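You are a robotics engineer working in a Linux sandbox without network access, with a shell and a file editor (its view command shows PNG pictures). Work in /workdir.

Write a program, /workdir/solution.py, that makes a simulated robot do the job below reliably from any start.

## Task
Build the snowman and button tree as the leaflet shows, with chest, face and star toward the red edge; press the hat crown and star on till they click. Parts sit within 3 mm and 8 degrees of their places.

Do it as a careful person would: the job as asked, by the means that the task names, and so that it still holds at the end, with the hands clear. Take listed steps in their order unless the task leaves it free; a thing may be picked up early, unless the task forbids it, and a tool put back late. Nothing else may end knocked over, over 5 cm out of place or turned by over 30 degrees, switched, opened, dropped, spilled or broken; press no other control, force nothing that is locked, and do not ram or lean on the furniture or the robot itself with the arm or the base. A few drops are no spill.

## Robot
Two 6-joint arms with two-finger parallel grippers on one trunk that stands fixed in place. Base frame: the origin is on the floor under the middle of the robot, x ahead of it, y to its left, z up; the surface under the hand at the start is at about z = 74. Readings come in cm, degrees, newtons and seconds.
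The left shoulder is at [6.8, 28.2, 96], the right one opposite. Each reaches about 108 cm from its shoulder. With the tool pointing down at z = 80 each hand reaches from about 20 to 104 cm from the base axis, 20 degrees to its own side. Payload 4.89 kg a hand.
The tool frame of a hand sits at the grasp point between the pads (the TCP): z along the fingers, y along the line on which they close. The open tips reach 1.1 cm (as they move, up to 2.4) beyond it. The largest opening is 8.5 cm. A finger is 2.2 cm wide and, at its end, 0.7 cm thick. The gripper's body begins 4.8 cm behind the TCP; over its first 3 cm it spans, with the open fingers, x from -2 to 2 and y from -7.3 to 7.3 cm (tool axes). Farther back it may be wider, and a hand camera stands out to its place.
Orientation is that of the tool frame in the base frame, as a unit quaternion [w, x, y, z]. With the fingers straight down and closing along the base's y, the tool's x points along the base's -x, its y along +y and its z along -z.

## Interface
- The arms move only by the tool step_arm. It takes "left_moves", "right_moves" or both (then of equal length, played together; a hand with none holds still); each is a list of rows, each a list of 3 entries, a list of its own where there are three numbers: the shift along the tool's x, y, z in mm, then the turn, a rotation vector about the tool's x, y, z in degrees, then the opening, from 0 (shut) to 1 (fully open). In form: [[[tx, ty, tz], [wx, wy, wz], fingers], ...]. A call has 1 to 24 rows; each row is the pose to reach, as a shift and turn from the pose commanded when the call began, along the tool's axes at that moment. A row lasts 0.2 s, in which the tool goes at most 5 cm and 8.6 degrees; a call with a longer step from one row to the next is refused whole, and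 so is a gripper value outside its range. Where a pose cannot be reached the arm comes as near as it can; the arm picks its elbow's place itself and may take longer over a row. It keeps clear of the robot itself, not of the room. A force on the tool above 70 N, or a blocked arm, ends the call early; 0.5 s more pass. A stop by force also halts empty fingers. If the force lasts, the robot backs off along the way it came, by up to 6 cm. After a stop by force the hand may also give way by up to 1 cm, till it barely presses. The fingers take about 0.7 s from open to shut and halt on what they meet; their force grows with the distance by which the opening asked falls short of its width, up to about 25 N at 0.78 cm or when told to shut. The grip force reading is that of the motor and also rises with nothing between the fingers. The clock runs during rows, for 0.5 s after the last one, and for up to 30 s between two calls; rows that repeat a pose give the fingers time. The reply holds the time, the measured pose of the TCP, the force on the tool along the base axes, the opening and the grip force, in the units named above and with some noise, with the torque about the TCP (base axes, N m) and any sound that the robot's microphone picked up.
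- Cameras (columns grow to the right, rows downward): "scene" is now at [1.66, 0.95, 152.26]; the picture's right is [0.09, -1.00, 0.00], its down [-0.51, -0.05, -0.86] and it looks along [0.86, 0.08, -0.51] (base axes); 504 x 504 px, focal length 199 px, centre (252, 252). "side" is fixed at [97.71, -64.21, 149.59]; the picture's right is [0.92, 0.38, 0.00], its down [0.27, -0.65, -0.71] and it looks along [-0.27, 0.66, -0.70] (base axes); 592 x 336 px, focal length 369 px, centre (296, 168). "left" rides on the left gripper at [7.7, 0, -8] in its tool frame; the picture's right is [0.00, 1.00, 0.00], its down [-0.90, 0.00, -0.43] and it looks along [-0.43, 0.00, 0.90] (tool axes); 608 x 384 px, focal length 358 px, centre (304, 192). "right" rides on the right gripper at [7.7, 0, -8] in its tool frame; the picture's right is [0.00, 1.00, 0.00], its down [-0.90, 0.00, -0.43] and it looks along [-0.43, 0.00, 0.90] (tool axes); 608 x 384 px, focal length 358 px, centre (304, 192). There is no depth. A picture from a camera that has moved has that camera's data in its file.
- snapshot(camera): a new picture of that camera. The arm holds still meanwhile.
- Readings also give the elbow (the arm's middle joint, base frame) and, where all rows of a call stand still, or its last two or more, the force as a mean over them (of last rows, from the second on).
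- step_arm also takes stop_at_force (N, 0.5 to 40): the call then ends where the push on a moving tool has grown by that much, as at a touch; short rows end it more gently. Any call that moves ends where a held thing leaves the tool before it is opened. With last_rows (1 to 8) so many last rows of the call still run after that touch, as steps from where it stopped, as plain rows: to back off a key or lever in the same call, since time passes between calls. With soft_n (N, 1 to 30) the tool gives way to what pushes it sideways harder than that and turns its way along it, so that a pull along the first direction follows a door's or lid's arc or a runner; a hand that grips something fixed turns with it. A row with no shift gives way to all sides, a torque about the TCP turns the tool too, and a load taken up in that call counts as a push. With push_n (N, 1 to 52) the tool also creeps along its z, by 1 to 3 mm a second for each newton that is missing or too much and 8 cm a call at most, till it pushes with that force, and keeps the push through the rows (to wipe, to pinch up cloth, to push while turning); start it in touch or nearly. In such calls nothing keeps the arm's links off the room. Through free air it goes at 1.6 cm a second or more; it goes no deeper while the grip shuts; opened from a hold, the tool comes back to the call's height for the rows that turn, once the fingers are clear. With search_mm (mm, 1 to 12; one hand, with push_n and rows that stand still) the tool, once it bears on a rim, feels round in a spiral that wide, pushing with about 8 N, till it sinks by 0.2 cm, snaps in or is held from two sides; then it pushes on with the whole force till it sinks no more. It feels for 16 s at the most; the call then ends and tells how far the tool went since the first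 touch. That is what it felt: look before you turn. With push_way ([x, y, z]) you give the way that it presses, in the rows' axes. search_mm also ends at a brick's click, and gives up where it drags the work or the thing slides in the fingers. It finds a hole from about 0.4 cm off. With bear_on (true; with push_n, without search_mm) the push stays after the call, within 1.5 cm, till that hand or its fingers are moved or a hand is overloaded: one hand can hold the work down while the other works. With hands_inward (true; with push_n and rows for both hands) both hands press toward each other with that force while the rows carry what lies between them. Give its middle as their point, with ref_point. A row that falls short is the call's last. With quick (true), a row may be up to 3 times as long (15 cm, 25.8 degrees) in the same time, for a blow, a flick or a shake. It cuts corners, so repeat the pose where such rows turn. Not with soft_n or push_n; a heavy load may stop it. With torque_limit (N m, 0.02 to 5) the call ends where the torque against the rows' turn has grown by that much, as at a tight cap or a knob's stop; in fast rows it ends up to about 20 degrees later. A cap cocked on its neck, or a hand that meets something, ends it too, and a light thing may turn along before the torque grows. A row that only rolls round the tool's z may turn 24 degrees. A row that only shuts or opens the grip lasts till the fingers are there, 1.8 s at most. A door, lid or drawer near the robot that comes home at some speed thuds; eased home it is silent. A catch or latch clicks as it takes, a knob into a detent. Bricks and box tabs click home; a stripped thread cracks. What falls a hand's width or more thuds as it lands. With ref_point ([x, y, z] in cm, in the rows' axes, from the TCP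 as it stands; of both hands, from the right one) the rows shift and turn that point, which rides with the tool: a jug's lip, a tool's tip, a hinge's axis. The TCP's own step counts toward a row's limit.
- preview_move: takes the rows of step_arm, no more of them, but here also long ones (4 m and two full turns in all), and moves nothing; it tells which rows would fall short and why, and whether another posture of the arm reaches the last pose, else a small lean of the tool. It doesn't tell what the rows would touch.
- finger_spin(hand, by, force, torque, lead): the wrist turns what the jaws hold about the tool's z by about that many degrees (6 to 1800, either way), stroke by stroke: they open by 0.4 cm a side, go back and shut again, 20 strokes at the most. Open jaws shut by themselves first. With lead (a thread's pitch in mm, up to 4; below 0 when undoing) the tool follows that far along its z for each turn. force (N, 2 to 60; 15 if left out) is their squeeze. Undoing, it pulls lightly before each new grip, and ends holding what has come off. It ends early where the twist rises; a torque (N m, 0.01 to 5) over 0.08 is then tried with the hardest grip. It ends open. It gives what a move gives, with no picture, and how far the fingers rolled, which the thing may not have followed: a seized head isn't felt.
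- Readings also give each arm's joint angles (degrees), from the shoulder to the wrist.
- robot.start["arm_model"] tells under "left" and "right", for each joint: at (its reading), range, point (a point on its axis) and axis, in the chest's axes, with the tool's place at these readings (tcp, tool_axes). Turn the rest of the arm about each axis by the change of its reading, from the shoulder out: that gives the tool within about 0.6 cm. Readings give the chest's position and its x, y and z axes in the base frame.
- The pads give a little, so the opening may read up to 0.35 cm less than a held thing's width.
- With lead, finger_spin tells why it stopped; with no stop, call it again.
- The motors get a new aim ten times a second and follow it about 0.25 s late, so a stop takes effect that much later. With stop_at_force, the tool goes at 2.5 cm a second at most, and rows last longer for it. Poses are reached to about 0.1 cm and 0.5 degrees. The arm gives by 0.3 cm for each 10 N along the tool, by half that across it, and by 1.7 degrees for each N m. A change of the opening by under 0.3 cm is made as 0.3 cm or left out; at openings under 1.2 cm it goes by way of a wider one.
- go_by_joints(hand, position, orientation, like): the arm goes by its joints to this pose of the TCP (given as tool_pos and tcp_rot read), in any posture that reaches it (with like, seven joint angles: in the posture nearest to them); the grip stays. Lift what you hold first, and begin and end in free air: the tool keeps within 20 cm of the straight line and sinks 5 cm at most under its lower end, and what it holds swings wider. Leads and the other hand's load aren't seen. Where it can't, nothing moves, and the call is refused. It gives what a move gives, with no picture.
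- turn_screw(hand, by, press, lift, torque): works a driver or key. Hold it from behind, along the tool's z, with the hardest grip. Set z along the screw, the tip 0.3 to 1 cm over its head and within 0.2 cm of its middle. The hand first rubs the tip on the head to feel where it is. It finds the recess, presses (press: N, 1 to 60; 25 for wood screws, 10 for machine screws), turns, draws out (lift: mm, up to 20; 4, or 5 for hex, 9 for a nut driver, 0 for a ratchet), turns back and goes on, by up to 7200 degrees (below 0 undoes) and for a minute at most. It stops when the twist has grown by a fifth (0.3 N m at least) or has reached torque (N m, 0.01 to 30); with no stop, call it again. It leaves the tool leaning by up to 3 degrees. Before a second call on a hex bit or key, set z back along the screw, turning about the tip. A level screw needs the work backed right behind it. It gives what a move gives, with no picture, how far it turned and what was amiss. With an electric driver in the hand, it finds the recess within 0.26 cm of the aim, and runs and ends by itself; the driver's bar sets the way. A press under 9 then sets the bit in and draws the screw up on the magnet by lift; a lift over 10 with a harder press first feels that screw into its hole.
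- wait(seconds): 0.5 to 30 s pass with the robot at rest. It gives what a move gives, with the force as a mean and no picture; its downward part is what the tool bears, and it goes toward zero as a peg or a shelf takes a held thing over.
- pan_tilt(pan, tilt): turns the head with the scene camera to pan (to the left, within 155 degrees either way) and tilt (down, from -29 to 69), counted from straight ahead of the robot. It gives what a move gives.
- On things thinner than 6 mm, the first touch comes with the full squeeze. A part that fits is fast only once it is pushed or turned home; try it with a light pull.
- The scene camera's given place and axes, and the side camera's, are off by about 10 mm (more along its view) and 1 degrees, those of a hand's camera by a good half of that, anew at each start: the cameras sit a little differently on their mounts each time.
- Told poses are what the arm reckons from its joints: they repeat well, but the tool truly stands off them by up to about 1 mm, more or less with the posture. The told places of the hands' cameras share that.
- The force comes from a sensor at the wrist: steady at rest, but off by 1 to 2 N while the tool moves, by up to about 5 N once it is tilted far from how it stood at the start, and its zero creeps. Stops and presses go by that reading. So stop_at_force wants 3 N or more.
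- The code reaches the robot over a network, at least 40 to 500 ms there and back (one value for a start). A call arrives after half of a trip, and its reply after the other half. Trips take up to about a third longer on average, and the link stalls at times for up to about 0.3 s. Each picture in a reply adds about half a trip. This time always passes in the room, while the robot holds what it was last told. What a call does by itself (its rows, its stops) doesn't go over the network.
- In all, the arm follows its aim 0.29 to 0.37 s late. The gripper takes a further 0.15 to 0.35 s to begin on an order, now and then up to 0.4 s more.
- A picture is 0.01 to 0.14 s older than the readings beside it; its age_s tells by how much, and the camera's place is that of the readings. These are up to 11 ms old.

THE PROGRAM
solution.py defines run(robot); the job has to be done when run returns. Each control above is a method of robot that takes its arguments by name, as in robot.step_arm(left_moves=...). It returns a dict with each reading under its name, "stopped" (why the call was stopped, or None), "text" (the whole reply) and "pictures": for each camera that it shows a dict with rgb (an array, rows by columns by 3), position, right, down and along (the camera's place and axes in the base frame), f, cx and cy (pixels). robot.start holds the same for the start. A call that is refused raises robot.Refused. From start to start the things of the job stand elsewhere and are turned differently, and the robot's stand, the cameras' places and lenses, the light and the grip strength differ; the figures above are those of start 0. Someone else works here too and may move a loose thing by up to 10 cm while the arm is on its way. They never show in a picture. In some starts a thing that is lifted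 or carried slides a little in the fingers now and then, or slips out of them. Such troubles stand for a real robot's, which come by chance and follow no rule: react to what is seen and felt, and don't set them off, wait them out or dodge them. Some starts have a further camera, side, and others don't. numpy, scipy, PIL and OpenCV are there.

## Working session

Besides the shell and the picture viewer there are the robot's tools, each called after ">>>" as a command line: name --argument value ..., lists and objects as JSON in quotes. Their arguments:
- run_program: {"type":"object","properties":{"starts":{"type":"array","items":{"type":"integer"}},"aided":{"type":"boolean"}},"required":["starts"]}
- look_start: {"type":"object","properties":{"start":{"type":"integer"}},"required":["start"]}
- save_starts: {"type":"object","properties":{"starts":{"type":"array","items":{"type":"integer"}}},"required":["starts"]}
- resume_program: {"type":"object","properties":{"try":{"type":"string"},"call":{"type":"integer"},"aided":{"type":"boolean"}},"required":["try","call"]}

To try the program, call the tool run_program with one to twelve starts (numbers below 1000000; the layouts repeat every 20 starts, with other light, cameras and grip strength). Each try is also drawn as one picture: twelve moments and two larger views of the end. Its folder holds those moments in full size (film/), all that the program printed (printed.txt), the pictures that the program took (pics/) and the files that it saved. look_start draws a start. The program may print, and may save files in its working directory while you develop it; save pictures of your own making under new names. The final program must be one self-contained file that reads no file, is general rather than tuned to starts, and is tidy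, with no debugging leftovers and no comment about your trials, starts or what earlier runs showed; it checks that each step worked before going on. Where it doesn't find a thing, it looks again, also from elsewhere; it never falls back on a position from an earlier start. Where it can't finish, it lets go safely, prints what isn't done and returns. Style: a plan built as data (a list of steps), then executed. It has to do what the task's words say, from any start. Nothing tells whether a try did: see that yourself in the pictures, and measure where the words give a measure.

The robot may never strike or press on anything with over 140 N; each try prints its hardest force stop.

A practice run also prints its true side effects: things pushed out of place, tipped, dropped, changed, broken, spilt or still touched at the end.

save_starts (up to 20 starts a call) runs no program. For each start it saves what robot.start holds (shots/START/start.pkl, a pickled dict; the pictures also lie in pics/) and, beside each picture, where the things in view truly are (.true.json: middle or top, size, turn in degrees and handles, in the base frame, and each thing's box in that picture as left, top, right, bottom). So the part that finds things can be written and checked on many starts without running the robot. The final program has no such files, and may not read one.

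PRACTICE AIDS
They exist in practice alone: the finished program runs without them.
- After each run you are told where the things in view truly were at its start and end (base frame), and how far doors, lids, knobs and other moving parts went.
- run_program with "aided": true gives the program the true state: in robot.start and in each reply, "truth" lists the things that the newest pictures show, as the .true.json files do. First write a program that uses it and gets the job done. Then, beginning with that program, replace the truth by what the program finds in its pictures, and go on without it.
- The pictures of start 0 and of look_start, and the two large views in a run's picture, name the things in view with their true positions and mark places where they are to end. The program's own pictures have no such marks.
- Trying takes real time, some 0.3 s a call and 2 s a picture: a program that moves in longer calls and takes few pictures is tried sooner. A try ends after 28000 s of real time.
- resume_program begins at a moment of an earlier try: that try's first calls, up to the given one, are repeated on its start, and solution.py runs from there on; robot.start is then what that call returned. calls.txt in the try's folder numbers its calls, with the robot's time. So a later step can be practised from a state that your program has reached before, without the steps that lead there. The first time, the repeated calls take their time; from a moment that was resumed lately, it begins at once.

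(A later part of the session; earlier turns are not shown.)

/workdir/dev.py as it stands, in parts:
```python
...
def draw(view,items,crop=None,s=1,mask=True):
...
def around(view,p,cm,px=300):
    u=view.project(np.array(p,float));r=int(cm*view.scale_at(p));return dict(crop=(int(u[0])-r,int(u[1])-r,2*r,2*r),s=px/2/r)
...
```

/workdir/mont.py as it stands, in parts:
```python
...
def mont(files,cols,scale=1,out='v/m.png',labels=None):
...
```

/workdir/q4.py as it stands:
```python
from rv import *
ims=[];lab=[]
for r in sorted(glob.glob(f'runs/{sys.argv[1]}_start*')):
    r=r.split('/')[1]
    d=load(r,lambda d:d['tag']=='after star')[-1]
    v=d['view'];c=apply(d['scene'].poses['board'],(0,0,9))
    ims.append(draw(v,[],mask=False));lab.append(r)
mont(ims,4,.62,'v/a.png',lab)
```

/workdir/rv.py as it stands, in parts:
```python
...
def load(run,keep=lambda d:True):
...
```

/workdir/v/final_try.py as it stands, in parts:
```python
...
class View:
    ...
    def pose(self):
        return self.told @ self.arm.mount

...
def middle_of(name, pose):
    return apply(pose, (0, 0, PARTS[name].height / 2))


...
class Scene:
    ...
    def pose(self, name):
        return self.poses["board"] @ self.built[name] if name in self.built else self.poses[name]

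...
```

>>> run_program --starts '[1402,1406,1408,1412,1413,1415,1417,1418,1419,1400,1407,1410]'

```text
start 1402: the program ran to its end; ended at 795 s after 365 calls; force stops 0; side effects: none; picture: runs/038_start1402/film.png
truly, at the start (base frame, cm): snow board middle [75.8, -3.5, 82.6], turned -97.0 degrees; large snowball middle [69.9, 23.7, 76.7], turned -91.0 degrees; snowman chest middle [79.1, 23.6, 76.3], turned -91.0 degrees; scarf ring middle [60.8, 32.3, 75.0], turned -91.0 degrees; snowman head middle [60.0, 15.3, 76.0], turned -91.0 degrees; hat brim middle [69.8, 15.2, 74.9], turned -91.0 degrees; hat band middle [79.2, 32.1, 74.9], turned -91.0 degrees; tree trunk middle [68.8, -21.6, 75.6], turned -88.0 degrees; widest green tree button middle [69.1, -30.1, 75.0], turned -88.0 degrees; widest teal tree button middle [59.6, -21.9, 75.0], turned -88.0 degrees; large green tree button middle [86.6, -39.5, 74.5], turned -97.0 degrees; large teal tree button middle [60.1, -38.9, 75.0], turned -88.0 degrees; medium green tree button middle [89.7, -14.3, 74.5], turned -40.0 degrees; medium teal tree button middle [69.3, -38.6, 75.0], turned -88.0 degrees; small green tree button middle [59.9, -30.4, 75.0], turned -88.0 degrees; small teal tree button middle [82.7, 15.8, 75.0], turned 121.0 degrees
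truly, at the end (base frame, cm): snow board middle [75.9, -3.5, 82.6], turned -97.0 degrees; large snowball middle [77.9, 1.9, 78.2], turned -108.0 degrees; snowman chest middle [77.8, 1.8, 82.2], turned -97.0 degrees; scarf ring middle [77.8, 1.9, 84.6], turned -149.0 degrees; snowman head middle [77.2, 2.0, 86.6], turned -96.0 degrees; hat brim middle [77.9, 1.8, 88.5], turned -119.0 degrees; hat band middle [77.8, 1.9, 89.4], turned -118.0 degrees; tree trunk middle [76.4, -9.3, 77.1], turned -96.0 degrees; widest green tree button middle [76.4, -9.3, 78.7], turned -75.0 degrees; widest teal tree button middle [76.4, -9.3, 79.8], turned -95.0 degrees; large green tree button middle [76.4, -9.3, 80.9], turned -64.0 degrees; large teal tree button middle [76.4, -9.2, 82.0], turned -75.0 degrees; medium green tree button middle [76.4, -9.3, 83.1], turned -19.0 degrees; medium teal tree button middle [76.3, -9.3, 84.2], turned -73.0 degrees; small green tree button middle [76.3, -9.3, 85.3], turned -95.0 degrees; small teal tree button middle [76.4, -9.3, 86.4], turned 104.0 degrees
The snowman and the tree are built. (t 790.4 call 364)

start 1406: the program ran to its end; ended at 755 s after 376 calls; force stops 0; side effects: none; picture: runs/038_start1406/film.png
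truly, at the start (base frame, cm): snow board middle [59.5, 3.4, 82.6], turned 63.0 degrees; large snowball middle [59.5, 29.8, 76.7], turned -90.0 degrees; snowman chest middle [68.7, 29.8, 76.3], turned -90.0 degrees; scarf ring middle [50.3, 38.3, 75.0], turned -90.0 degrees; snowman head middle [49.7, 21.3, 76.0], turned -90.0 degrees; hat brim middle [59.5, 21.3, 74.9], turned -90.0 degrees; hat band middle [69.8, 39.6, 74.9], turned 40.0 degrees; tree trunk middle [59.2, -16.3, 75.6], turned -92.0 degrees; widest green tree button middle [59.0, -24.8, 75.0], turned -92.0 degrees; widest teal tree button middle [50.0, -16.0, 75.0], turned -92.0 degrees; large green tree button middle [76.2, -16.7, 74.5], turned -81.0 degrees; large teal tree button middle [49.5, -33.0, 75.0], turned -92.0 degrees; medium green tree button middle [68.1, -25.1, 75.0], turned -92.0 degrees; medium teal tree button middle [58.7, -33.3, 75.0], turned -92.0 degrees; small green tree button middle [49.8, -24.5, 75.0], turned -92.0 degrees; small teal tree button middle [72.4, 19.4, 75.0], turned -161.0 degrees
truly, at the end (base frame, cm): snow board middle [59.8, 3.1, 82.6], turned 61.0 degrees; large snowball middle [56.1, -1.3, 78.2], turned -118.0 degrees; snowman chest middle [56.1, -1.3, 82.2], turned 61.0 degrees; scarf ring middle [56.1, -1.3, 84.6], turned -138.0 degrees; snowman head middle [56.7, -1.6, 86.6], turned 61.0 degrees; hat brim middle [56.1, -1.3, 88.5], turned -110.0 degrees; hat band middle [56.1, -1.3, 89.4], turned -31.0 degrees; tree trunk middle [61.5, 8.5, 77.1], turned -59.0 degrees; widest green tree button middle [61.5, 8.5, 78.7], turned -65.0 degrees; widest teal tree button middle [61.5, 8.5, 79.8], turned -71.0 degrees; large green tree button middle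 [61.5, 8.4, 80.9], turned -60.0 degrees; large teal tree button middle [61.5, 8.5, 82.0], turned -42.0 degrees; medium green tree button middle [61.5, 8.4, 83.1], turned -61.0 degrees; medium teal tree button middle [61.5, 8.5, 84.2], turned -42.0 degrees; small green tree button middle [61.4, 8.5, 85.3], turned -33.0 degrees; small teal tree button middle [61.5, 8.5, 86.4], turned 170.0 degrees
The snowman and the tree are built. (t 750.6 call 375)

start 1408: the program ran to its end; ended at 719 s after 365 calls; force stops 0; side effects: none; picture: runs/038_start1408/film.png
truly, at the start (base frame, cm): snow board middle [53.1, -0.9, 82.6], turned 177.0 degrees; large snowball middle [54.0, 23.4, 76.7], turned -83.0 degrees; snowman chest middle [64.2, 21.2, 76.3], turned -1.0 degrees; scarf ring middle [43.9, 30.7, 75.0], turned -83.0 degrees; snowman head middle [45.3, 13.7, 76.0], turned -83.0 degrees; hat brim middle [55.1, 14.9, 74.9], turned -83.0 degrees; hat band middle [63.8, 31.4, 74.9], turned 103.0 degrees; tree trunk middle [54.5, -20.7, 75.6], turned -90.0 degrees; widest green tree button middle [54.5, -29.2, 75.0], turned -90.0 degrees; widest teal tree button middle [45.3, -20.7, 75.0], turned -90.0 degrees; large green tree button middle [64.5, -26.3, 75.0], turned 25.0 degrees; large teal tree button middle [45.3, -37.7, 75.0], turned -90.0 degrees; medium green tree button middle [75.8, -20.6, 74.5], turned -11.0 degrees; medium teal tree button middle [54.5, -37.7, 75.0], turned -90.0 degrees; small green tree button middle [45.3, -29.2, 75.0], turned -90.0 degrees; small teal tree button middle [64.9, 14.4, 75.0], turned 88.0 degrees
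truly, at the end (base frame, cm): snow board middle [52.9, -1.1, 82.6], turned 176.0 degrees; large snowball middle [58.3, -2.7, 78.2], turned -95.0 degrees; snowman chest middle [58.3, -2.7, 82.2], turned 174.0 degrees; scarf ring middle [58.3, -2.7, 84.6], turned -128.0 degrees; snowman head middle [58.4, -2.1, 86.6], turned 176.0 degrees; hat brim middle [58.3, -2.7, 88.5], turned -117.0 degrees; hat band middle [58.3, -2.7, 89.4], turned 99.0 degrees; tree trunk middle [47.2, -1.8, 77.1], turned -54.0 degrees; widest green tree button middle [47.3, -1.9, 78.7], turned -102.0 degrees; widest teal tree button middle [47.2, -1.9, 79.8], turned -63.0 degrees; large green tree button middle [47.2, -1.8, 80.9], turned 31.0 degrees; large teal tree button middle [47.2, -1.9, 82.0], turned -85.0 degrees; medium green tree button middle [47.2, -1.9, 83.1], turned -35.0 degrees; medium teal tree button middle [47.2, -1.9, 84.2], turned -83.0 degrees; small green tree button middle [47.1, -1.9, 85.3], turned -64.0 degrees; small teal tree button middle [47.2, -1.9, 86.4], turned 42.0 degrees
The snowman and the tree are built. (t 716.1 call 364)

start 1412: the program ran to its end; ended at 738 s after 367 calls; force stops 0; side effects: none; picture: runs/038_start1412/film.png
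truly, at the start (base frame, cm): snow board middle [56.4, -2.1, 82.6], turned 5.0 degrees; large snowball middle [53.7, 24.7, 76.7], turned -93.0 degrees; snowman chest middle [62.9, 24.3, 76.3], turned -93.0 degrees; scarf ring middle [44.9, 33.6, 75.0], turned -93.0 degrees; snowman head middle [43.5, 16.6, 76.0], turned -93.0 degrees; hat brim middle [53.4, 16.2, 74.9], turned -93.0 degrees; hat band middle [63.3, 32.8, 74.9], turned -93.0 degrees; tree trunk middle [53.8, -19.9, 75.6], turned -99.0 degrees; widest green tree button middle [52.5, -28.3, 75.0], turned -99.0 degrees; widest teal tree button middle [44.7, -18.4, 75.0], turned -99.0 degrees; large green tree button middle [73.4, -14.6, 74.5], turned -135.0 degrees; large teal tree button middle [42.0, -35.2, 75.0], turned -99.0 degrees; medium green tree button middle [72.9, -24.6, 74.5], turned -171.0 degrees; medium teal tree button middle [51.1, -36.7, 75.0], turned -99.0 degrees; small green tree button middle [43.4, -26.8, 75.0], turned -99.0 degrees; small teal tree button middle [64.9, 12.6, 75.0], turned -120.0 degrees
truly, at the end (base frame, cm): snow board middle [56.4, -2.1, 82.6], turned 5.0 degrees; large snowball middle [50.7, -1.5, 78.2], turned -90.0 degrees; snowman chest middle [50.8, -1.5, 82.2], turned 6.0 degrees; scarf ring middle [50.8, -1.5, 84.6], turned -147.0 degrees; snowman head middle [50.9, -2.1, 86.6], turned 6.0 degrees; hat brim middle [50.7, -1.5, 88.5], turned -108.0 degrees; hat band middle [50.8, -1.5, 89.4], turned -86.0 degrees; tree trunk middle [61.9, -0.5, 77.1], turned -85.0 degrees; widest green tree button middle [61.9, -0.5, 78.7], turned -84.0 degrees; widest teal tree button middle [61.8, -0.4, 79.8], turned -104.0 degrees; large green tree button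 middle [61.8, -0.5, 80.9], turned -119.0 degrees; large teal tree button middle [61.8, -0.5, 82.0], turned -103.0 degrees; medium green tree button middle [61.9, -0.4, 83.1], turned -155.0 degrees; medium teal tree button middle [61.8, -0.4, 84.2], turned -93.0 degrees; small green tree button middle [61.9, -0.4, 85.3], turned -112.0 degrees; small teal tree button middle [61.9, -0.5, 86.4], turned -136.0 degrees
The snowman and the tree are built. (t 734.3 call 366)

start 1413: the program ran to its end; ended at 760 s after 371 calls; force stops 0; side effects: none; picture: runs/038_start1413/film.png
truly, at the start (base frame, cm): snow board middle [68.4, 7.0, 82.6], turned 25.0 degrees; large snowball middle [69.5, 34.8, 76.7], turned -90.0 degrees; snowman chest middle [78.7, 34.7, 76.3], turned -90.0 degrees; scarf ring middle [60.4, 43.3, 75.0], turned -90.0 degrees; snowman head middle [59.6, 26.3, 76.0], turned -90.0 degrees; hat brim middle [69.5, 26.3, 74.9], turned -90.0 degrees; hat band middle [78.8, 43.2, 74.9], turned -90.0 degrees; tree trunk middle [67.7, -13.8, 75.6], turned -91.0 degrees; widest green tree button middle [67.5, -22.3, 75.0], turned -91.0 degrees; widest teal tree button middle [58.5, -13.6, 75.0], turned -91.0 degrees; large green tree button middle [86.3, -16.1, 74.5], turned -8.0 degrees; large teal tree button middle [58.2, -30.6, 75.0], turned -91.0 degrees; medium green tree button middle [86.2, -8.4, 74.5], turned -122.0 degrees; medium teal tree button middle [67.4, -30.8, 75.0], turned -91.0 degrees; small green tree button middle [58.3, -22.1, 75.0], turned -91.0 degrees; small teal tree button middle [78.0, 27.6, 75.0], turned -148.0 degrees
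truly, at the end (base frame, cm): snow board middle [68.7, 8.7, 82.6], turned 20.0 degrees; large snowball middle [63.0, 8.0, 78.2], turned -98.0 degrees; snowman chest middle [63.0, 8.0, 82.2], turned 20.0 degrees; scarf ring middle [63.0, 7.9, 84.6], turned -102.0 degrees; snowman head middle [63.3, 7.4, 86.6], turned 20.0 degrees; hat brim middle [63.0, 7.9, 88.5], turned -110.0 degrees; tree trunk middle [73.5, 11.9, 77.1], turned -57.0 degrees; widest green tree button middle [73.6, 11.9, 78.7], turned -103.0 degrees; widest teal tree button middle [73.6, 11.9, 79.8], turned -123.0 degrees; large green tree button middle [73.4, 11.8, 80.9], turned -36.0 degrees; large teal tree button middle [73.5, 11.8, 82.0], turned -91.0 degrees; medium green tree button middle [73.5, 11.7, 83.1], turned -91.0 degrees; medium teal tree button middle [73.5, 11.7, 84.2], turned -82.0 degrees; small green tree button middle [73.5, 11.7, 85.3], turned -110.0 degrees; small teal tree button middle [73.4, 11.8, 86.4], turned -169.0 degrees; tiny present middle [69.6, 6.2, 77.2], turned -160.0 degrees
The large green button slipped out of the fingers over its post. (t 520.6 call 250)
The snowman and the tree are built. (t 755.9 call 370)

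start 1415: the program ran to its end; ended at 813 s after 364 calls; force stops 0; side effects: none; picture: runs/038_start1415/film.png
truly, at the start (base frame, cm): snow board middle [76.9, -1.4, 82.6], turned -74.0 degrees; large snowball middle [74.5, 26.4, 76.7], turned -93.0 degrees; snowman chest middle [83.7, 25.9, 76.3], turned -93.0 degrees; scarf ring middle [65.8, 35.4, 75.0], turned -93.0 degrees; snowman head middle [64.2, 18.5, 76.0], turned -93.0 degrees; hat brim middle [74.1, 18.0, 74.9], turned -93.0 degrees; hat band middle [84.2, 34.4, 74.9], turned -93.0 degrees; tree trunk middle [74.5, -20.7, 75.6], turned -90.0 degrees; widest green tree button middle [74.5, -29.2, 75.0], turned -90.0 degrees; widest teal tree button middle [65.3, -20.7, 75.0], turned -90.0 degrees; large green tree button middle [91.6, -32.8, 74.5], turned 169.0 degrees; large teal tree button middle [65.3, -37.7, 75.0], turned -90.0 degrees; medium green tree button middle [93.7, -15.4, 74.5], turned -81.0 degrees; medium teal tree button middle [74.5, -37.7, 75.0], turned -90.0 degrees; small green tree button middle [65.3, -29.2, 75.0], turned -90.0 degrees; small teal tree button middle [86.5, 17.5, 75.0], turned 105.0 degrees
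truly, at the end (base frame, cm): snow board middle [77.0, -1.5, 82.6], turned -73.0 degrees; large snowball middle [76.4, 4.1, 78.2], turned -103.0 degrees; snowman chest middle [76.5, 4.1, 82.2], turned -73.0 degrees; scarf ring middle [76.5, 4.1, 84.6], turned -147.0 degrees; snowman head middle [75.9, 4.0, 86.6], turned -73.0 degrees; hat brim middle [76.5, 4.2, 88.5], turned -116.0 degrees; hat band middle [76.5, 4.1, 89.4], turned -128.0 degrees; tree trunk middle [79.8, -6.5, 77.1], turned -91.0 degrees; widest green tree button middle [79.8, -6.6, 78.7], turned -83.0 degrees; widest teal tree button middle [79.7, -6.5, 79.8], turned -114.0 degrees; large green tree button middle [79.8, -6.5, 80.9], turned -164.0 degrees; large teal tree button middle [79.8, -6.5, 82.0], turned -73.0 degrees; medium green tree button middle [79.8, -6.6, 83.1], turned -53.0 degrees; medium teal tree button middle [79.7, -6.5, 84.2], turned -83.0 degrees; small green tree button middle [79.8, -6.5, 85.3], turned -102.0 degrees; small teal tree button middle [79.7, -6.6, 86.4], turned 94.0 degrees
The snowman and the tree are built. (t 808.0 call 363)

start 1417: the program ran to its end; ended at 863 s after 373 calls; force stops 0; side effects: none; picture: runs/038_start1417/film.png
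truly, at the start (base frame, cm): snow board middle [67.6, 2.4, 82.6], turned 1.0 degrees; large snowball middle [64.6, 30.6, 76.7], turned -93.0 degrees; snowman chest middle [75.1, 27.4, 76.3], turned -1.0 degrees; scarf ring middle [55.8, 39.5, 75.0], turned -93.0 degrees; snowman head middle [54.3, 22.6, 76.0], turned -93.0 degrees; hat brim middle [64.2, 22.1, 74.9], turned -93.0 degrees; hat band middle [76.6, 35.8, 74.9], turned 74.0 degrees; tree trunk middle [61.8, -16.9, 75.6], turned -84.0 degrees; widest green tree button middle [62.6, -25.4, 75.0], turned -84.0 degrees; widest teal tree button middle [52.6, -17.8, 75.0], turned -84.0 degrees; large green tree button middle [73.0, -18.0, 75.0], turned -44.0 degrees; large teal tree button middle [54.3, -34.7, 75.0], turned -84.0 degrees; medium green tree button middle [88.7, -11.7, 74.5], turned 125.0 degrees; medium teal tree button middle [63.5, -33.8, 75.0], turned -84.0 degrees; small green tree button middle [53.5, -26.3, 75.0], turned -84.0 degrees; small teal tree button middle [73.3, 21.7, 75.0], turned -93.0 degrees
truly, at the end (base frame, cm): snow board middle [67.5, 2.4, 82.6], turned 2.0 degrees; large snowball middle [61.8, 3.4, 78.2], turned -73.0 degrees; snowman chest middle [61.8, 3.3, 82.2], turned 2.0 degrees; scarf ring middle [61.8, 3.4, 84.6], turned -140.0 degrees; snowman head middle [61.9, 2.7, 86.6], turned 2.0 degrees; hat brim middle [61.8, 3.4, 88.5], turned -109.0 degrees; hat band middle [61.8, 3.4, 89.4], turned 25.0 degrees; tree trunk middle [72.9, 3.8, 77.1], turned -62.0 degrees; widest green tree button middle [72.9, 3.8, 78.7], turned -92.0 degrees; widest teal tree button middle [73.0, 3.8, 79.8], turned -114.0 degrees; large green tree button middle [73.0,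 3.9, 80.9], turned -31.0 degrees; large teal tree button middle [72.9, 3.8, 82.0], turned -73.0 degrees; medium green tree button middle [73.0, 3.8, 83.1], turned 157.0 degrees; medium teal tree button middle [73.0, 3.8, 84.2], turned -102.0 degrees; small green tree button middle [73.0, 3.8, 85.3], turned -113.0 degrees; small teal tree button middle [73.0, 3.8, 86.4], turned -113.0 degrees
The snowman and the tree are built. (t 856.5 call 372)

start 1418: the program ran to its end; ended at 815 s after 378 calls; force stops 0; side effects: none; picture: runs/038_start1418/film.png
truly, at the start (base frame, cm): snow board middle [64.8, -0.8, 82.6], turned -141.0 degrees; large snowball middle [64.6, 26.1, 76.7], turned -95.0 degrees; snowman chest middle [73.8, 25.4, 76.3], turned -95.0 degrees; scarf ring middle [56.1, 35.3, 75.0], turned -95.0 degrees; snowman head middle [54.1, 18.5, 76.0], turned -95.0 degrees; hat brim middle [63.9, 17.7, 74.9], turned -95.0 degrees; hat band middle [74.5, 33.8, 74.9], turned -95.0 degrees; tree trunk middle [63.7, -21.4, 75.6], turned -91.0 degrees; widest green tree button middle [63.6, -29.9, 75.0], turned -91.0 degrees; widest teal tree button middle [54.5, -21.3, 75.0], turned -91.0 degrees; large green tree button middle [82.4, -15.0, 74.5], turned -148.0 degrees; large teal tree button middle [54.3, -38.3, 75.0], turned -91.0 degrees; medium green tree button middle [75.9, -32.4, 75.0], turned -149.0 degrees; medium teal tree button middle [63.5, -38.4, 75.0], turned -91.0 degrees; small green tree button middle [54.4, -29.8, 75.0], turned -91.0 degrees; small teal tree button middle [73.1, 16.9, 75.0], turned -95.0 degrees
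truly, at the end (base frame, cm): snow board middle [64.8, -0.5, 82.6], turned -144.0 degrees; large snowball middle [70.1, 1.8, 78.2], turned -110.0 degrees; snowman chest middle [70.1, 1.8, 82.2], turned -143.0 degrees; scarf ring middle [70.1, 1.9, 84.6], turned -145.0 degrees; snowman head middle [69.7, 2.3, 86.6], turned -144.0 degrees; hat brim middle [70.1, 1.8, 88.5], turned -120.0 degrees; hat band middle [70.1, 1.8, 89.4], turned -126.0 degrees; tree trunk middle [61.1, -4.8, 77.1], turned -66.0 degrees; widest green tree button middle [61.0, -4.8, 78.7], turned -74.0 degrees; widest teal tree button middle [61.0, -4.9, 79.8], turned -73.0 degrees; large green tree button middle [61.1, -4.8, 80.9], turned -113.0 degrees; large teal tree button middle [61.1, -4.8, 82.0], turned -77.0 degrees; medium green tree button middle [61.0, -4.8, 83.1], turned -102.0 degrees; medium teal tree button middle [61.1, -4.9, 84.2], turned -61.0 degrees; small green tree button middle [61.1, -4.9, 85.3], turned -68.0 degrees; small teal tree button middle [61.1, -4.8, 86.4], turned -108.0 degrees
The snowman and the tree are built. (t 811.4 call 377)

start 1419: the program ran to its end; ended at 739 s after 373 calls; force stops 0; side effects: none; picture: runs/038_start1419/film.png
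truly, at the start (base frame, cm): snow board middle [72.6, -1.0, 82.6], turned -9.0 degrees; large snowball middle [69.5, 24.8, 76.7], turned -90.0 degrees; snowman chest middle [78.7, 24.8, 76.3], turned -90.0 degrees; scarf ring middle [60.3, 33.3, 75.0], turned -90.0 degrees; snowman head middle [59.6, 16.3, 76.0], turned -90.0 degrees; hat brim middle [69.5, 16.3, 74.9], turned -90.0 degrees; hat band middle [78.7, 33.3, 74.9], turned -90.0 degrees; tree trunk middle [68.6, -23.9, 75.6], turned -94.0 degrees; widest green tree button middle [67.9, -32.3, 75.0], turned -94.0 degrees; widest teal tree button middle [59.4, -23.2, 75.0], turned -94.0 degrees; large green tree button middle [77.8, -24.6, 75.0], turned -94.0 degrees; large teal tree button middle [58.1, -40.1, 75.0], turned -94.0 degrees; medium green tree button middle [86.4, -31.6, 74.5], turned -37.0 degrees; medium teal tree button middle [67.3, -40.8, 75.0], turned -94.0 degrees; small green tree button middle [58.8, -31.6, 75.0], turned -94.0 degrees; small teal tree button middle [77.8, 15.0, 75.0], turned 87.0 degrees
truly, at the end (base frame, cm): snow board middle [72.5, -1.0, 82.6], turned -10.0 degrees; large snowball middle [67.2, 1.2, 78.2], turned -122.0 degrees; snowman chest middle [67.1, 1.2, 82.2], turned -10.0 degrees; scarf ring middle [67.1, 1.2, 84.6], turned -159.0 degrees; snowman head middle [67.0, 0.6, 86.6], turned -9.0 degrees; hat brim middle [67.1, 1.2, 88.5], turned -106.0 degrees; hat band middle [67.1, 1.2, 89.4], turned -121.0 degrees; tree trunk middle [78.1, -0.7, 77.1], turned -104.0 degrees; widest green tree button middle [78.1, -0.7, 78.7], turned -94.0 degrees; widest teal tree button middle [78.2, -0.6, 79.8], turned -104.0 degrees; large green tree button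 middle [78.2, -0.6, 80.9], turned -104.0 degrees; large teal tree button middle [78.2, -0.6, 82.0], turned -104.0 degrees; medium green tree button middle [78.2, -0.6, 83.1], turned -7.0 degrees; medium teal tree button middle [78.2, -0.7, 84.2], turned -74.0 degrees; small green tree button middle [78.1, -0.7, 85.3], turned -102.0 degrees; small teal tree button middle [78.1, -0.7, 86.4], turned 87.0 degrees
The snowman and the tree are built. (t 733.2 call 372)

start 1400: the program ran to its end; ended at 808 s after 384 calls; force stops 0; side effects: none; picture: runs/038_start1400/film.png
truly, at the start (base frame, cm): snow board middle [82.3, -0.4, 82.6], turned -176.0 degrees; large snowball middle [74.5, 29.8, 76.7], turned -90.0 degrees; snowman chest middle [83.7, 29.8, 76.3], turned -90.0 degrees; scarf ring middle [65.3, 38.3, 75.0], turned -90.0 degrees; snowman head middle [64.6, 21.3, 76.0], turned -90.0 degrees; hat brim middle [74.5, 21.3, 74.9], turned -90.0 degrees; hat band middle [85.3, 37.7, 74.9], turned -47.0 degrees; tree trunk middle [74.5, -15.7, 75.6], turned -90.0 degrees; widest green tree button middle [74.5, -24.2, 75.0], turned -90.0 degrees; widest teal tree button middle [65.3, -15.7, 75.0], turned -90.0 degrees; large green tree button middle [84.2, -28.1, 75.0], turned -119.0 degrees; large teal tree button middle [65.3, -32.7, 75.0], turned -90.0 degrees; medium green tree button middle [90.9, -18.1, 74.5], turned -116.0 degrees; medium teal tree button middle [74.5, -32.7, 75.0], turned -90.0 degrees; small green tree button middle [65.3, -24.2, 75.0], turned -90.0 degrees; small teal tree button middle [85.9, 18.5, 75.0], turned 20.0 degrees
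truly, at the end (base frame, cm): snow board middle [82.5, 0.0, 82.6], turned -180.0 degrees; large snowball middle [88.0, -1.2, 78.2], turned -94.0 degrees; snowman chest middle [88.1, -1.2, 82.2], turned -179.0 degrees; scarf ring middle [88.1, -1.2, 84.6], turned -159.0 degrees; snowman head middle [88.1, -0.6, 86.6], turned 180.0 degrees; hat brim middle [88.1, -1.2, 88.5], turned -80.0 degrees; hat band middle [88.1, -1.2, 89.4], turned -75.0 degrees; tree trunk middle [76.9, -1.2, 77.1], turned -91.0 degrees; widest green tree button middle [76.9, -1.2, 78.7], turned -60.0 degrees; widest teal tree button middle [76.8, -1.2, 79.8], turned -71.0 degrees; large green tree button middle [76.8, -1.2, 80.9], turned -89.0 degrees; large teal tree button middle [76.9, -1.2, 82.0], turned -40.0 degrees; medium green tree button middle [76.8, -1.1, 83.1], turned -105.0 degrees; medium teal tree button middle [76.9, -1.2, 84.2], turned -60.0 degrees; small green tree button middle [76.8, -1.1, 85.3], turned -50.0 degrees; small teal tree button middle [76.9, -1.2, 86.4], turned 10.0 degrees
The snowman and the tree are built. (t 802.1 call 383)

start 1407: the program ran to its end; ended at 909 s after 392 calls; force stops 0; side effects: none; picture: runs/038_start1407/film.png
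truly, at the start (base frame, cm): snow board middle [66.6, 2.1, 82.6], turned -91.0 degrees; large snowball middle [59.4, 30.3, 76.7], turned -96.0 degrees; snowman chest middle [68.5, 29.3, 76.3], turned -96.0 degrees; scarf ring middle [51.1, 39.8, 75.0], turned -96.0 degrees; snowman head middle [48.7, 22.9, 76.0], turned -96.0 degrees; hat brim middle [58.5, 21.9, 74.9], turned -96.0 degrees; hat band middle [71.2, 37.0, 74.9], turned 172.0 degrees; tree trunk middle [59.5, -15.7, 75.6], turned -90.0 degrees; widest green tree button middle [59.5, -24.2, 75.0], turned -90.0 degrees; widest teal tree button middle [50.3, -15.7, 75.0], turned -90.0 degrees; large green tree button middle [84.8, -13.7, 74.5], turned -34.0 degrees; large teal tree button middle [50.3, -32.7, 75.0], turned -90.0 degrees; medium green tree button middle [68.1, -26.7, 75.0], turned 92.0 degrees; medium teal tree button middle [59.5, -32.7, 75.0], turned -90.0 degrees; small green tree button middle [50.3, -24.2, 75.0], turned -90.0 degrees; small teal tree button middle [68.3, 19.1, 75.0], turned 25.0 degrees
truly, at the end (base frame, cm): snow board middle [66.8, 2.0, 82.6], turned -91.0 degrees; large snowball middle [68.1, 7.6, 78.2], turned -116.0 degrees; snowman chest middle [68.1, 7.5, 82.2], turned -91.0 degrees; scarf ring middle [68.1, 7.6, 84.6], turned -147.0 degrees; snowman head middle [67.4, 7.5, 86.6], turned -91.0 degrees; hat brim middle [68.1, 7.5, 88.5], turned -88.0 degrees; hat band middle [68.1, 7.5, 89.4], turned 131.0 degrees; tree trunk middle [67.9, -3.7, 77.1], turned -72.0 degrees; widest green tree button middle [67.9, -3.7, 78.7], turned -82.0 degrees; widest teal tree button middle [67.9, -3.7, 79.8], turned -102.0 degrees; large green tree button middle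 [67.9, -3.6, 80.9], turned -5.0 degrees; large teal tree button middle [67.9, -3.7, 82.0], turned -82.0 degrees; medium green tree button middle [67.9, -3.7, 83.1], turned 112.0 degrees; medium teal tree button middle [67.8, -3.7, 84.2], turned -82.0 degrees; small green tree button middle [67.9, -3.7, 85.3], turned -98.0 degrees; small teal tree button middle [67.9, -3.6, 86.4], turned 19.0 degrees
snowball: the snowball slipped out of the fingers; trying again (t 232.8 call 91)
The snowman and the tree are built. (t 904.5 call 391)

start 1410: the program ran to its end; ended at 950 s after 406 calls; force stops 0; side effects: none; picture: runs/038_start1410/film.png
truly, at the start (base frame, cm): snow board middle [78.7, 2.2, 82.6], turned 0.0 degrees; large snowball middle [72.6, 31.0, 76.7], turned -98.0 degrees; snowman chest middle [84.1, 31.2, 76.3], turned -141.0 degrees; scarf ring middle [64.8, 40.7, 75.0], turned -98.0 degrees; snowman head middle [61.6, 24.0, 76.0], turned -98.0 degrees; hat brim middle [71.4, 22.6, 74.9], turned -98.0 degrees; hat band middle [83.6, 39.1, 74.9], turned -83.0 degrees; tree trunk middle [71.4, -14.1, 75.6], turned -78.0 degrees; widest green tree button middle [73.2, -22.4, 75.0], turned -78.0 degrees; widest teal tree button middle [62.4, -16.0, 75.0], turned -78.0 degrees; large green tree button middle [83.4, -18.4, 75.0], turned 16.0 degrees; large teal tree button middle [66.0, -32.6, 75.0], turned -78.0 degrees; medium green tree button middle [83.5, -26.4, 75.0], turned -85.0 degrees; medium teal tree button middle [74.9, -30.7, 75.0], turned -78.0 degrees; small green tree button middle [64.2, -24.3, 75.0], turned -78.0 degrees; small teal tree button middle [83.8, 19.1, 75.0], turned -98.0 degrees
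truly, at the end (base frame, cm): snow board middle [78.9, 2.0, 82.6], turned 0.0 degrees; large snowball middle [73.3, 3.1, 78.2], turned -118.0 degrees; snowman chest middle [73.3, 3.1, 82.2], turned -1.0 degrees; scarf ring middle [73.3, 3.1, 84.6], turned -168.0 degrees; snowman head middle [73.4, 2.5, 86.6], turned 1.0 degrees; hat brim middle [73.4, 3.2, 88.5], turned -108.0 degrees; hat band middle [73.4, 3.1, 89.4], turned -113.0 degrees; tree trunk middle [84.5, 3.1, 77.1], turned -98.0 degrees; widest green tree button middle [84.5, 3.2, 78.7], turned -87.0 degrees; widest teal tree button middle [84.5, 3.2, 79.8], turned -118.0 degrees; large green tree button middle [84.5, 3.3, 80.9], turned 16.0 degrees; large teal tree button middle [84.5, 3.2, 82.0], turned -88.0 degrees; medium green tree button middle [84.5, 3.2, 83.1], turned -84.0 degrees; medium teal tree button middle [84.5, 3.2, 84.2], turned -87.0 degrees; small green tree button middle [84.5, 3.1, 85.3], turned -106.0 degrees; small teal tree button middle [84.5, 3.2, 86.4], turned -108.0 degrees
gift: the gift is no longer under the fingers; trying again (t 212.9 call 79)
The snowman and the tree are built. (t 943.5 call 405)
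```

```bash
cd /workdir; python st.py 038 | cut -c1-260; python q4.py 038
```

```text
start1400 tru:hand0.67/0.66 x0.01/0.01 t-0.0 gif:side2.1,-1.1 hatcro:catch0.9/1.3 hatcro:catch0.9/1.3 hatcro:ver0.81z0.64 widtea:sight0.69 medgre:side-1.5,2.3 medtea:sight0.72 sta:sight0.65 sta:sight0.72 sta:hand0.55/0.55 x0.06/0.06 t0.0
start1402 gif:catch1.0/1.3 sta:side-2.7,-1.0
start1406 che:tip0.0(0.0,0.0) hea:hand0.63/0.64 x-0.04/-0.04 t-0.42 hea:catch0.5/6.1 hea:catch0.5/6.1 hatbri:catch2.5/3.1 hatcro:catch0.8/1.3 widgre:tip0.0(0.0,0.0) widtea:tip0.0(0.0,0.0) widtea:side2.0,-1.8 lartea:tip0.0(0.0,0.0) lartea:side1.8,-1.9 medgre:ti
start1407 sno:heard: thud t 230.7 call 90 sno:stopped: stopped in row 6 (left hand): the held thing left the tool; t <snowball: the snowball slipped out of the fingers> hatcro:side-3.1,-1.8 smatea:ver0.92z0.66 sta:ver0.94z0.49
start1408 che:hand0.48/0.9 x-0.05/0.41 t7.68 che:tip1.0(-0.06,0.06) sca:tip1.0(-0.03,0.08) hatban:catch1.6/2.2 hatcro:side2.5,-1.6 widtea:tip0.0(0.0,0.0) smatea:side0.6,-3.4 sta:pre0.69
start1410 gif:pre0.09 <gift: the gift is no longer under the fingers> che:tip0.0(0.0,0.0) hea:side1.3,2.7 hatcro:catch0.7/1.3 smagre:side-2.7,-1.0 smatea:side2.1,-1.9
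start1412 gif:hand0.74/0.83 x0.0/0.0 t0.0 sca:tip0.0(0.0,0.0) hea:hand0.85/0.85 x0.27/0.27 t7.52 hatcro:tip0.0(0.0,0.0)
start1413 che:ver0.56z0.14 hatbri:side1.4,-1.9 smatea:side1.2,-2.7 sta:tip0.0(0.0,0.0) sta:side2.0,-1.4
start1415 gif:catch0.9/1.3
start1417 sca:side1.2,3.1 widtea:side1.0,2.2 medtea:sight0.55 smatea:side2.6,-1.6
start1418 gif:catch0.9/1.3 che:hand0.79/0.95 x0.11/0.1 t6.23 smagre:side-1.9,1.1
start1419 lartea:sight0.74 medtea:sight0.74 sta:pre0.62
```

View /workdir/v/a.png

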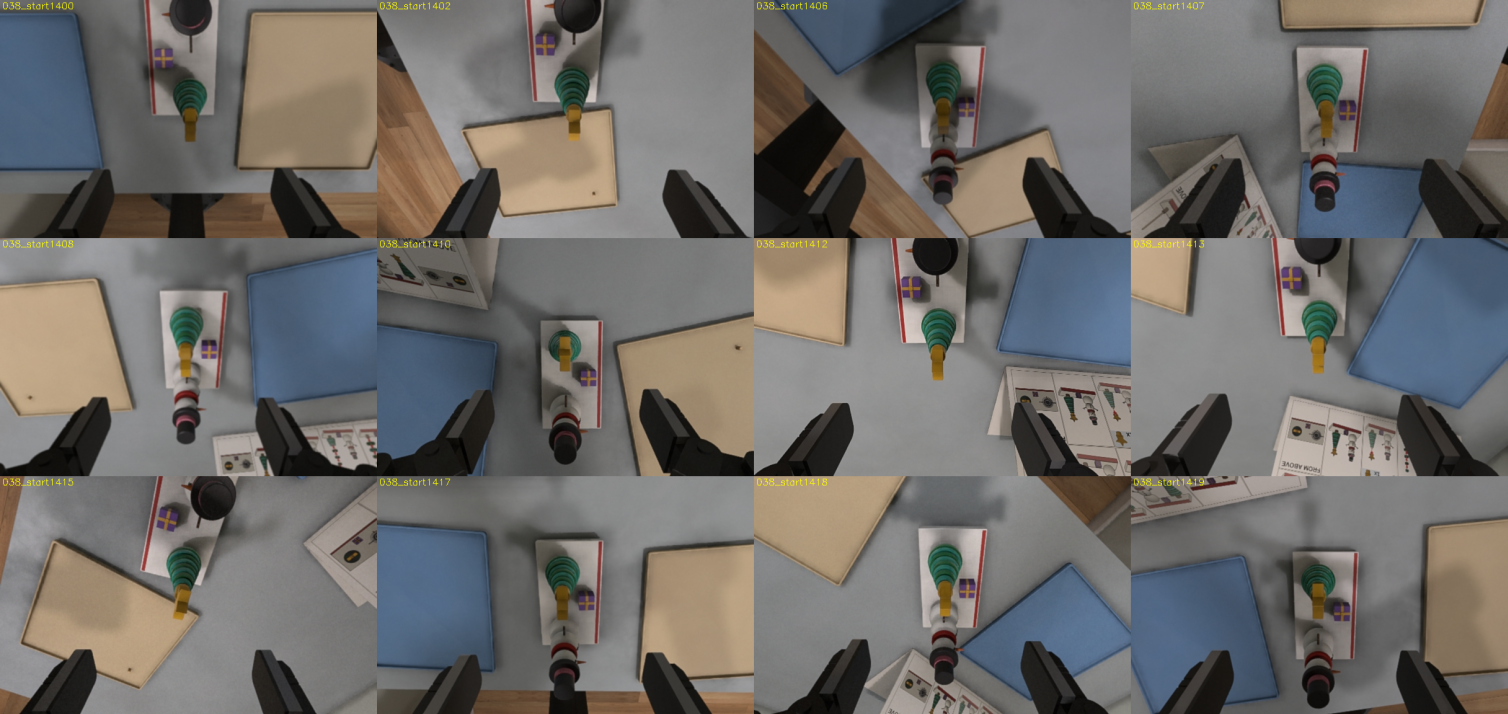

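View /workdir/runs/038_start1413/film.png

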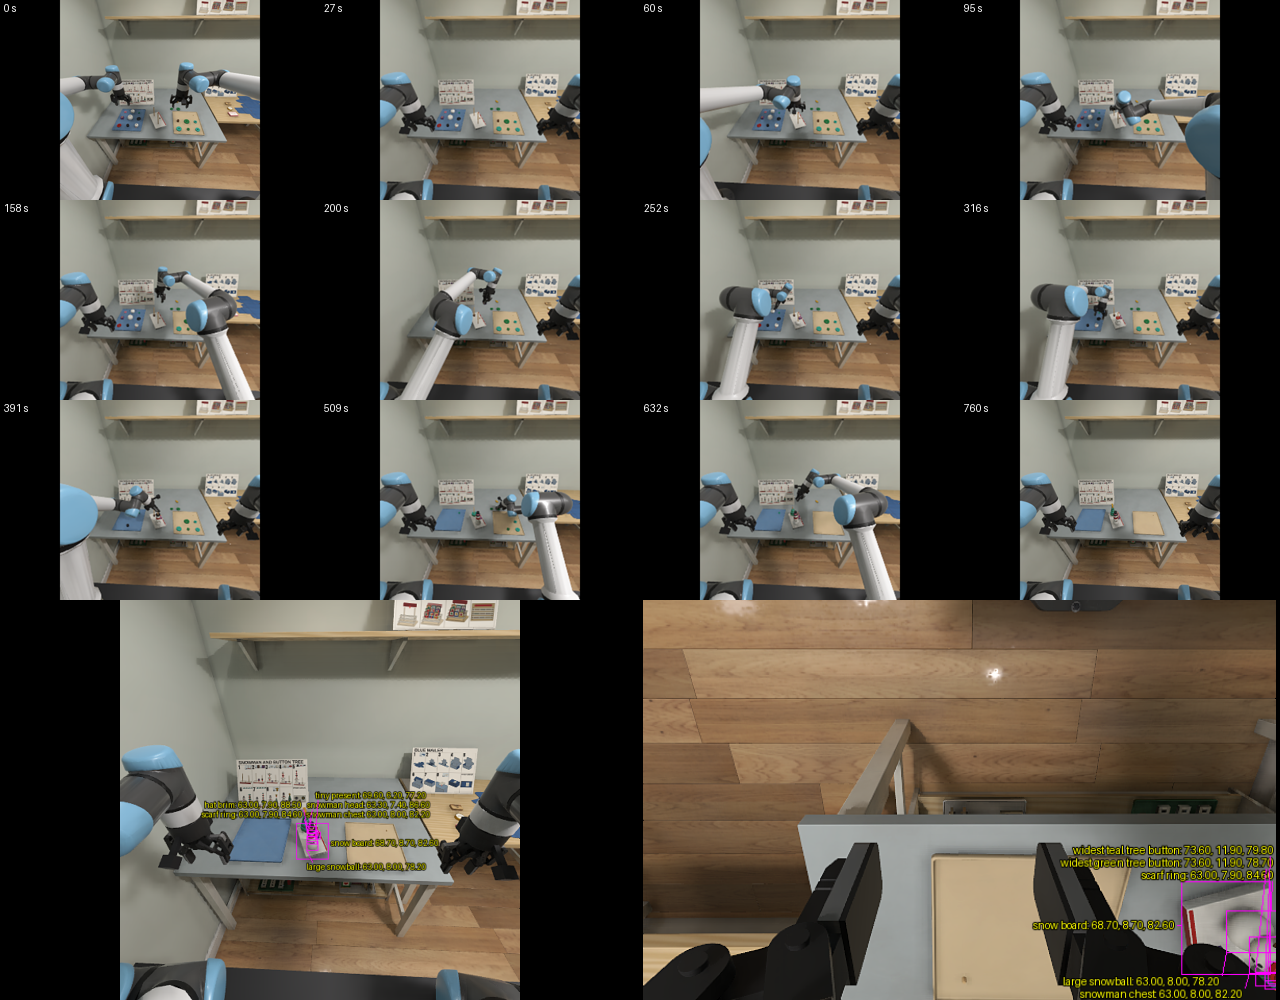

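```bash
cd /workdir && cat > q16.py <<'E'
from rv import *
T=[]
for run in sorted(glob.glob(f'runs/{sys.argv[1]}_*')):
    L=load(run.split('/')[1],lambda d:d['tag']=='after hat crown')[-1:]
    for d in L:
        v=d['view'];c=middle_of('hat brim',d['scene'].pose('hat brim'))
        T.append((draw(v,[],mask=False,**around(v,c,5,250)),run[-4:]))
T=[((255*(t[0]/255.)**0.7).astype(np.uint8),t[1]) for t in T]
mont([t[0] for t in T],6,1,'v/a.png',[t[1] for t in T])
E
python q16.py 038; awk '/^[a-z]/{n=$0} /track board/{print n" | "$0}' runs/038_start1413/dbg.txt | grep -v "\[-\?0\.0[0-9]* *-\?0\.0[0-9]* *-\?0\.[0-4]" | cut -c1-120 | head -30; grep -n "board" runs/038_start1413/dbg.txt | head -8 | cut -c1-150
```

```text
 |    track board 0.98 2387 [-0.13 -0.03 -0.04]
trunk 95.1 |    track board 0.99 216 [ 0.11  0.02 -0.  ]
gift 158.5 |    track board 1.0 26 [-0.28 -0.1  -0.08]
gift 158.5 |    track board 1.0 344 [-0.11  0.01 -0.08]
gift 158.5 |    track board 0.99 197 [-0.   -0.03 -0.05]
gift 158.5 |    track board 0.98 361 [ 0.    0.08 -0.06]
snowball 213.7 |    track board 1.0 33 [ 0.01 -0.04 -0.01]
snowball 213.7 |    track board 0.96 299 [ 0.02 -0.03 -0.  ]
chest 248.1 |    track board 0.99 334 [-0.01 -0.   -0.35]
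scarf 282.7 |    track board 0.95 42 [-0.02 -0.12 -0.5 ]
scarf 282.7 |    track board 0.97 279 [0.04 0.   0.15]
hat brim 345.2 |    track board 0.99 227 [ 0.05 -0.05  0.13]
hat brim 345.2 |    track board 1.0 105 [-0.01  0.    0.01]
hat band 371.9 |    track board 0.99 261 [ 0.01 -0.    0.08]
hat band 371.9 |    track board 1.0 273 [ 0.01 -0.   -0.12]
hat crown 400.9 |    track board 1.0 140 [ 0.01 -0.01 -0.  ]
hat crown 400.9 |    track board 0.99 268 [-0.14 -0.   -0.16]
widest green button 430.0 |    track board 0.99 95 [ 0.17 -0.    0.01]
widest green button 430.0 |    track board 0.96 210 [ 0.06 -0.03  0.23]
large green button 496.1 |    track board 0.46 246 [0.78 0.46 2.21]
large green button 496.1 |    track board 0.99 241 [ 1.07  1.32 -3.81]
large green button 496.1 |    track board 0.99 241 [ 0.    0.   -0.01]
large teal button 527.0 |    track board 1.0 29 [-0.01  0.    0.03]
large teal button 527.0 |    track board 0.99 236 [ 0.08 -0.02  0.16]
medium green button 557.5 |    track board 0.99 72 [-0.1  -0.08 -0.02]
medium green button 557.5 |    track board 0.93 69 [0.1  0.1  0.07]
medium green button 557.5 |    track board 0.96 165 [ 0.1   0.07 -0.15]
medium teal button 585.8 |    track board 0.97 86 [0.1  0.08 0.51]
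small green button 615.5 |    track board 0.99 118 [-0.   -0.02 -0.32]
small green button 615.5 |    track board 0.97 96 [0.04 0.07 0.56]
1:    board [((0.42), (0.89), 2451), ((0.25), (0.54), 2170), ((0.1), (0.48), 887)]
9:   track board 0.98 2387 [-0.13 -0.03 -0.04]
20:   track board 0.99 216 [ 0.11  0.02 -0.  ]
24:   track board 0.98 138 [-0.05 -0.04  0.01]
25:   track board 1.0 353 [-0.02 -0.08  0.04]
30:   track board 1.0 26 [-0.28 -0.1  -0.08]
39:   track board 1.0 344 [-0.11  0.01 -0.08]
41:   track board 0.99 197 [-0.   -0.03 -0.05]
```

View /workdir/v/a.png

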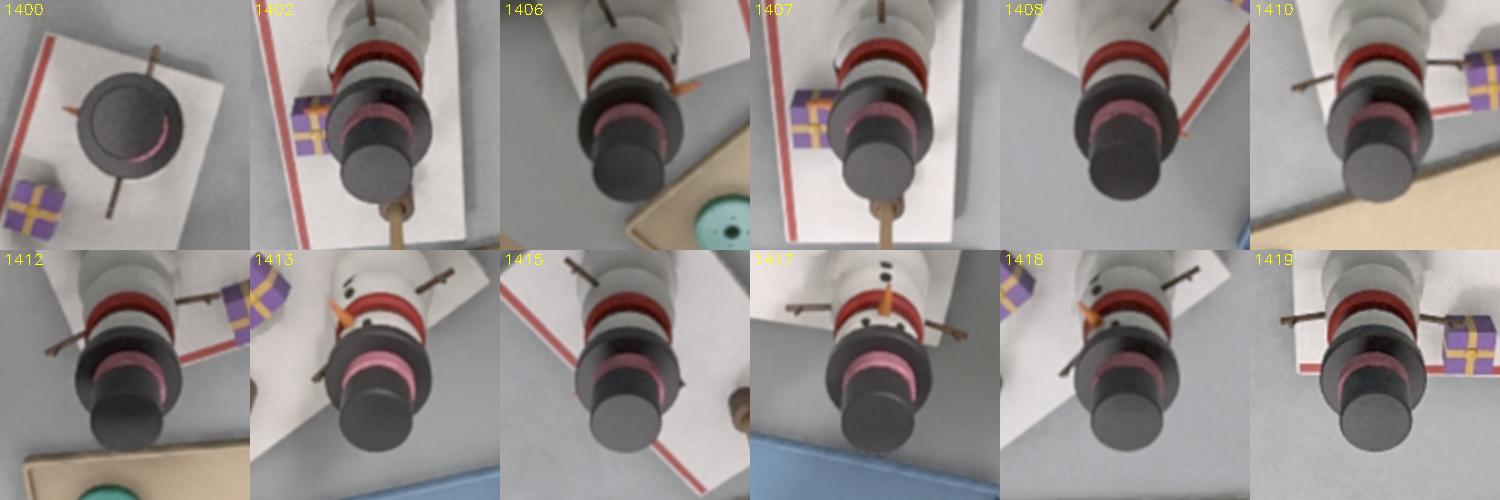

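```bash
cd /workdir && sed -n '/^large green/,/^large teal/p' runs/038_start1413/dbg.txt | cut -c1-220; awk '$1>=243 && $1<=253' runs/038_start1413/moves.txt | sed 's/"right joints allow[^"]*"//' | cut -c1-330
```

```text
large green button 496.1
   sight large green button 0.96 [ 86.27 -16.04  73.94] 0.0 0.0 [ 0.03  0.04 -0.  ]
   take large green button right cost 0.0 heading -150.0 lean 33.0 4.54 6.140000000000001
   pregrip 0.99 117 [-0.05 -0.01  0.02]
   at False [ 0.01 -0.01  0.08]
   gap 4.43 [0.3 0.2 2.7]
   in hand large green button ((0.99), 89, ([ 0.05, -0.04,  0.  , -0.  , -0.  ,  0.  ])) ((0.99), 89, ([ 0.05, -0.04,  0.  , -0.  , -0.  ,  0.  ]))
   track board 1.0 103 [-0.09  0.01 -0.13]
   tip 1.0 9 [-0.05 -0.01]
   place large green button heading -116.0 lean 33.0 short 0 cost 0.1
The large green button slipped out of the fingers over its post.
   track board 0.46 246 [0.78 0.46 2.21]
   track board 0.99 241 [ 1.07  1.32 -3.81]
   track board 0.99 241 [ 0.    0.   -0.01]
   verify large green button 0.79 69 [ 0.02  0.01 -0.09  0.    0.   -0.  ]
large teal button 527.0
243 507.1 right 6 [-12.0, -0.0, 19.0] 0.72 [85.93, -16.25, 76.58] 6.2 [0.6, -0.6, 2.9] [4.9, 54.6, 0.0, 82.7, 168.0, 76.9, 158.8] []
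244 509.1 right 1 [0.0, -0.0, 0.0] 0.0 [85.93, -16.26, 76.58] 4.43 [0.3, 0.2, 2.7] [4.8, 54.7, 0.0, 82.7, 168.0, 76.7, 158.9] []
245 512.5 right 13 [90.0, -266.0, -185.0] 0.0 [70.51, 5.67, 97.03] 4.43 [0.6, -0.3, 0.9] [20.1, 33.9, 0.0, 83.8, 142.9, 67.8, 141.8] []
247 514.8 right 5 [15.0, -0.0, 67.0] 0.0 [72.74, 10.07, 92.19] 4.43 [0.2, -0.4, 1.2] [22.9, 42.4, 0.0, 77.2, 146.1, 69.2, 144.3] []
248 516.4 right 4 [-0.0, -1.0, -0.0] 0.0 [72.64, 10.08, 92.2] 4.43 [-0.2, -0.5, 1.8] [22.8, 42.4, 0.0, 77.0, 145.2, 68.7, 143.8] []
249 518.9 right 20 [-50.0, 0.0, 77.0] 0.0 [72.66, 10.05, 87.59] 3.07 [2.4, -1.8, 2.5] [22.8, 45.7, 0.0, 78.7, 150.3, 69.0, 143.8] [, 'stopped in row 10 (right hand): the held thing left the tool; the commanded pose is now the measured one']
250 520.6 right 1 [-0.0, 0.0, 0.0] 0.68 [72.67, 10.07, 87.61] 5.74 [-0.1, -0.5, 1.9] [22.9, 45.7, 0.0, 78.6, 150.2, 69.1, 143.7] []
251 521.6 right 1 [-0.0, 0.0, 0.0] 0.68 [72.67, 10.07, 87.61] 5.74 [0.0, -0.4, 2.0] [22.9, 45.7, 0.0, 78.6, 150.2, 69.1, 143.7] []
252 522.8 right 2 [14.0, -0.0, -22.0] 0.68 [72.66, 10.05, 90.21] 5.74 [-0.3, 0.0, 1.0] [22.9, 43.7, 0.0, 77.8, 147.5, 69.1, 143.7] []
253 524.6 right 5 [52.0, -1.0, -31.0] 1.0 [73.76, 12.49, 95.63] 8.53 [0.5, -0.1, -0.2] [29.4, 56.6, 0.0, 33.4, 92.7, 88.1, 145.5] []
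```

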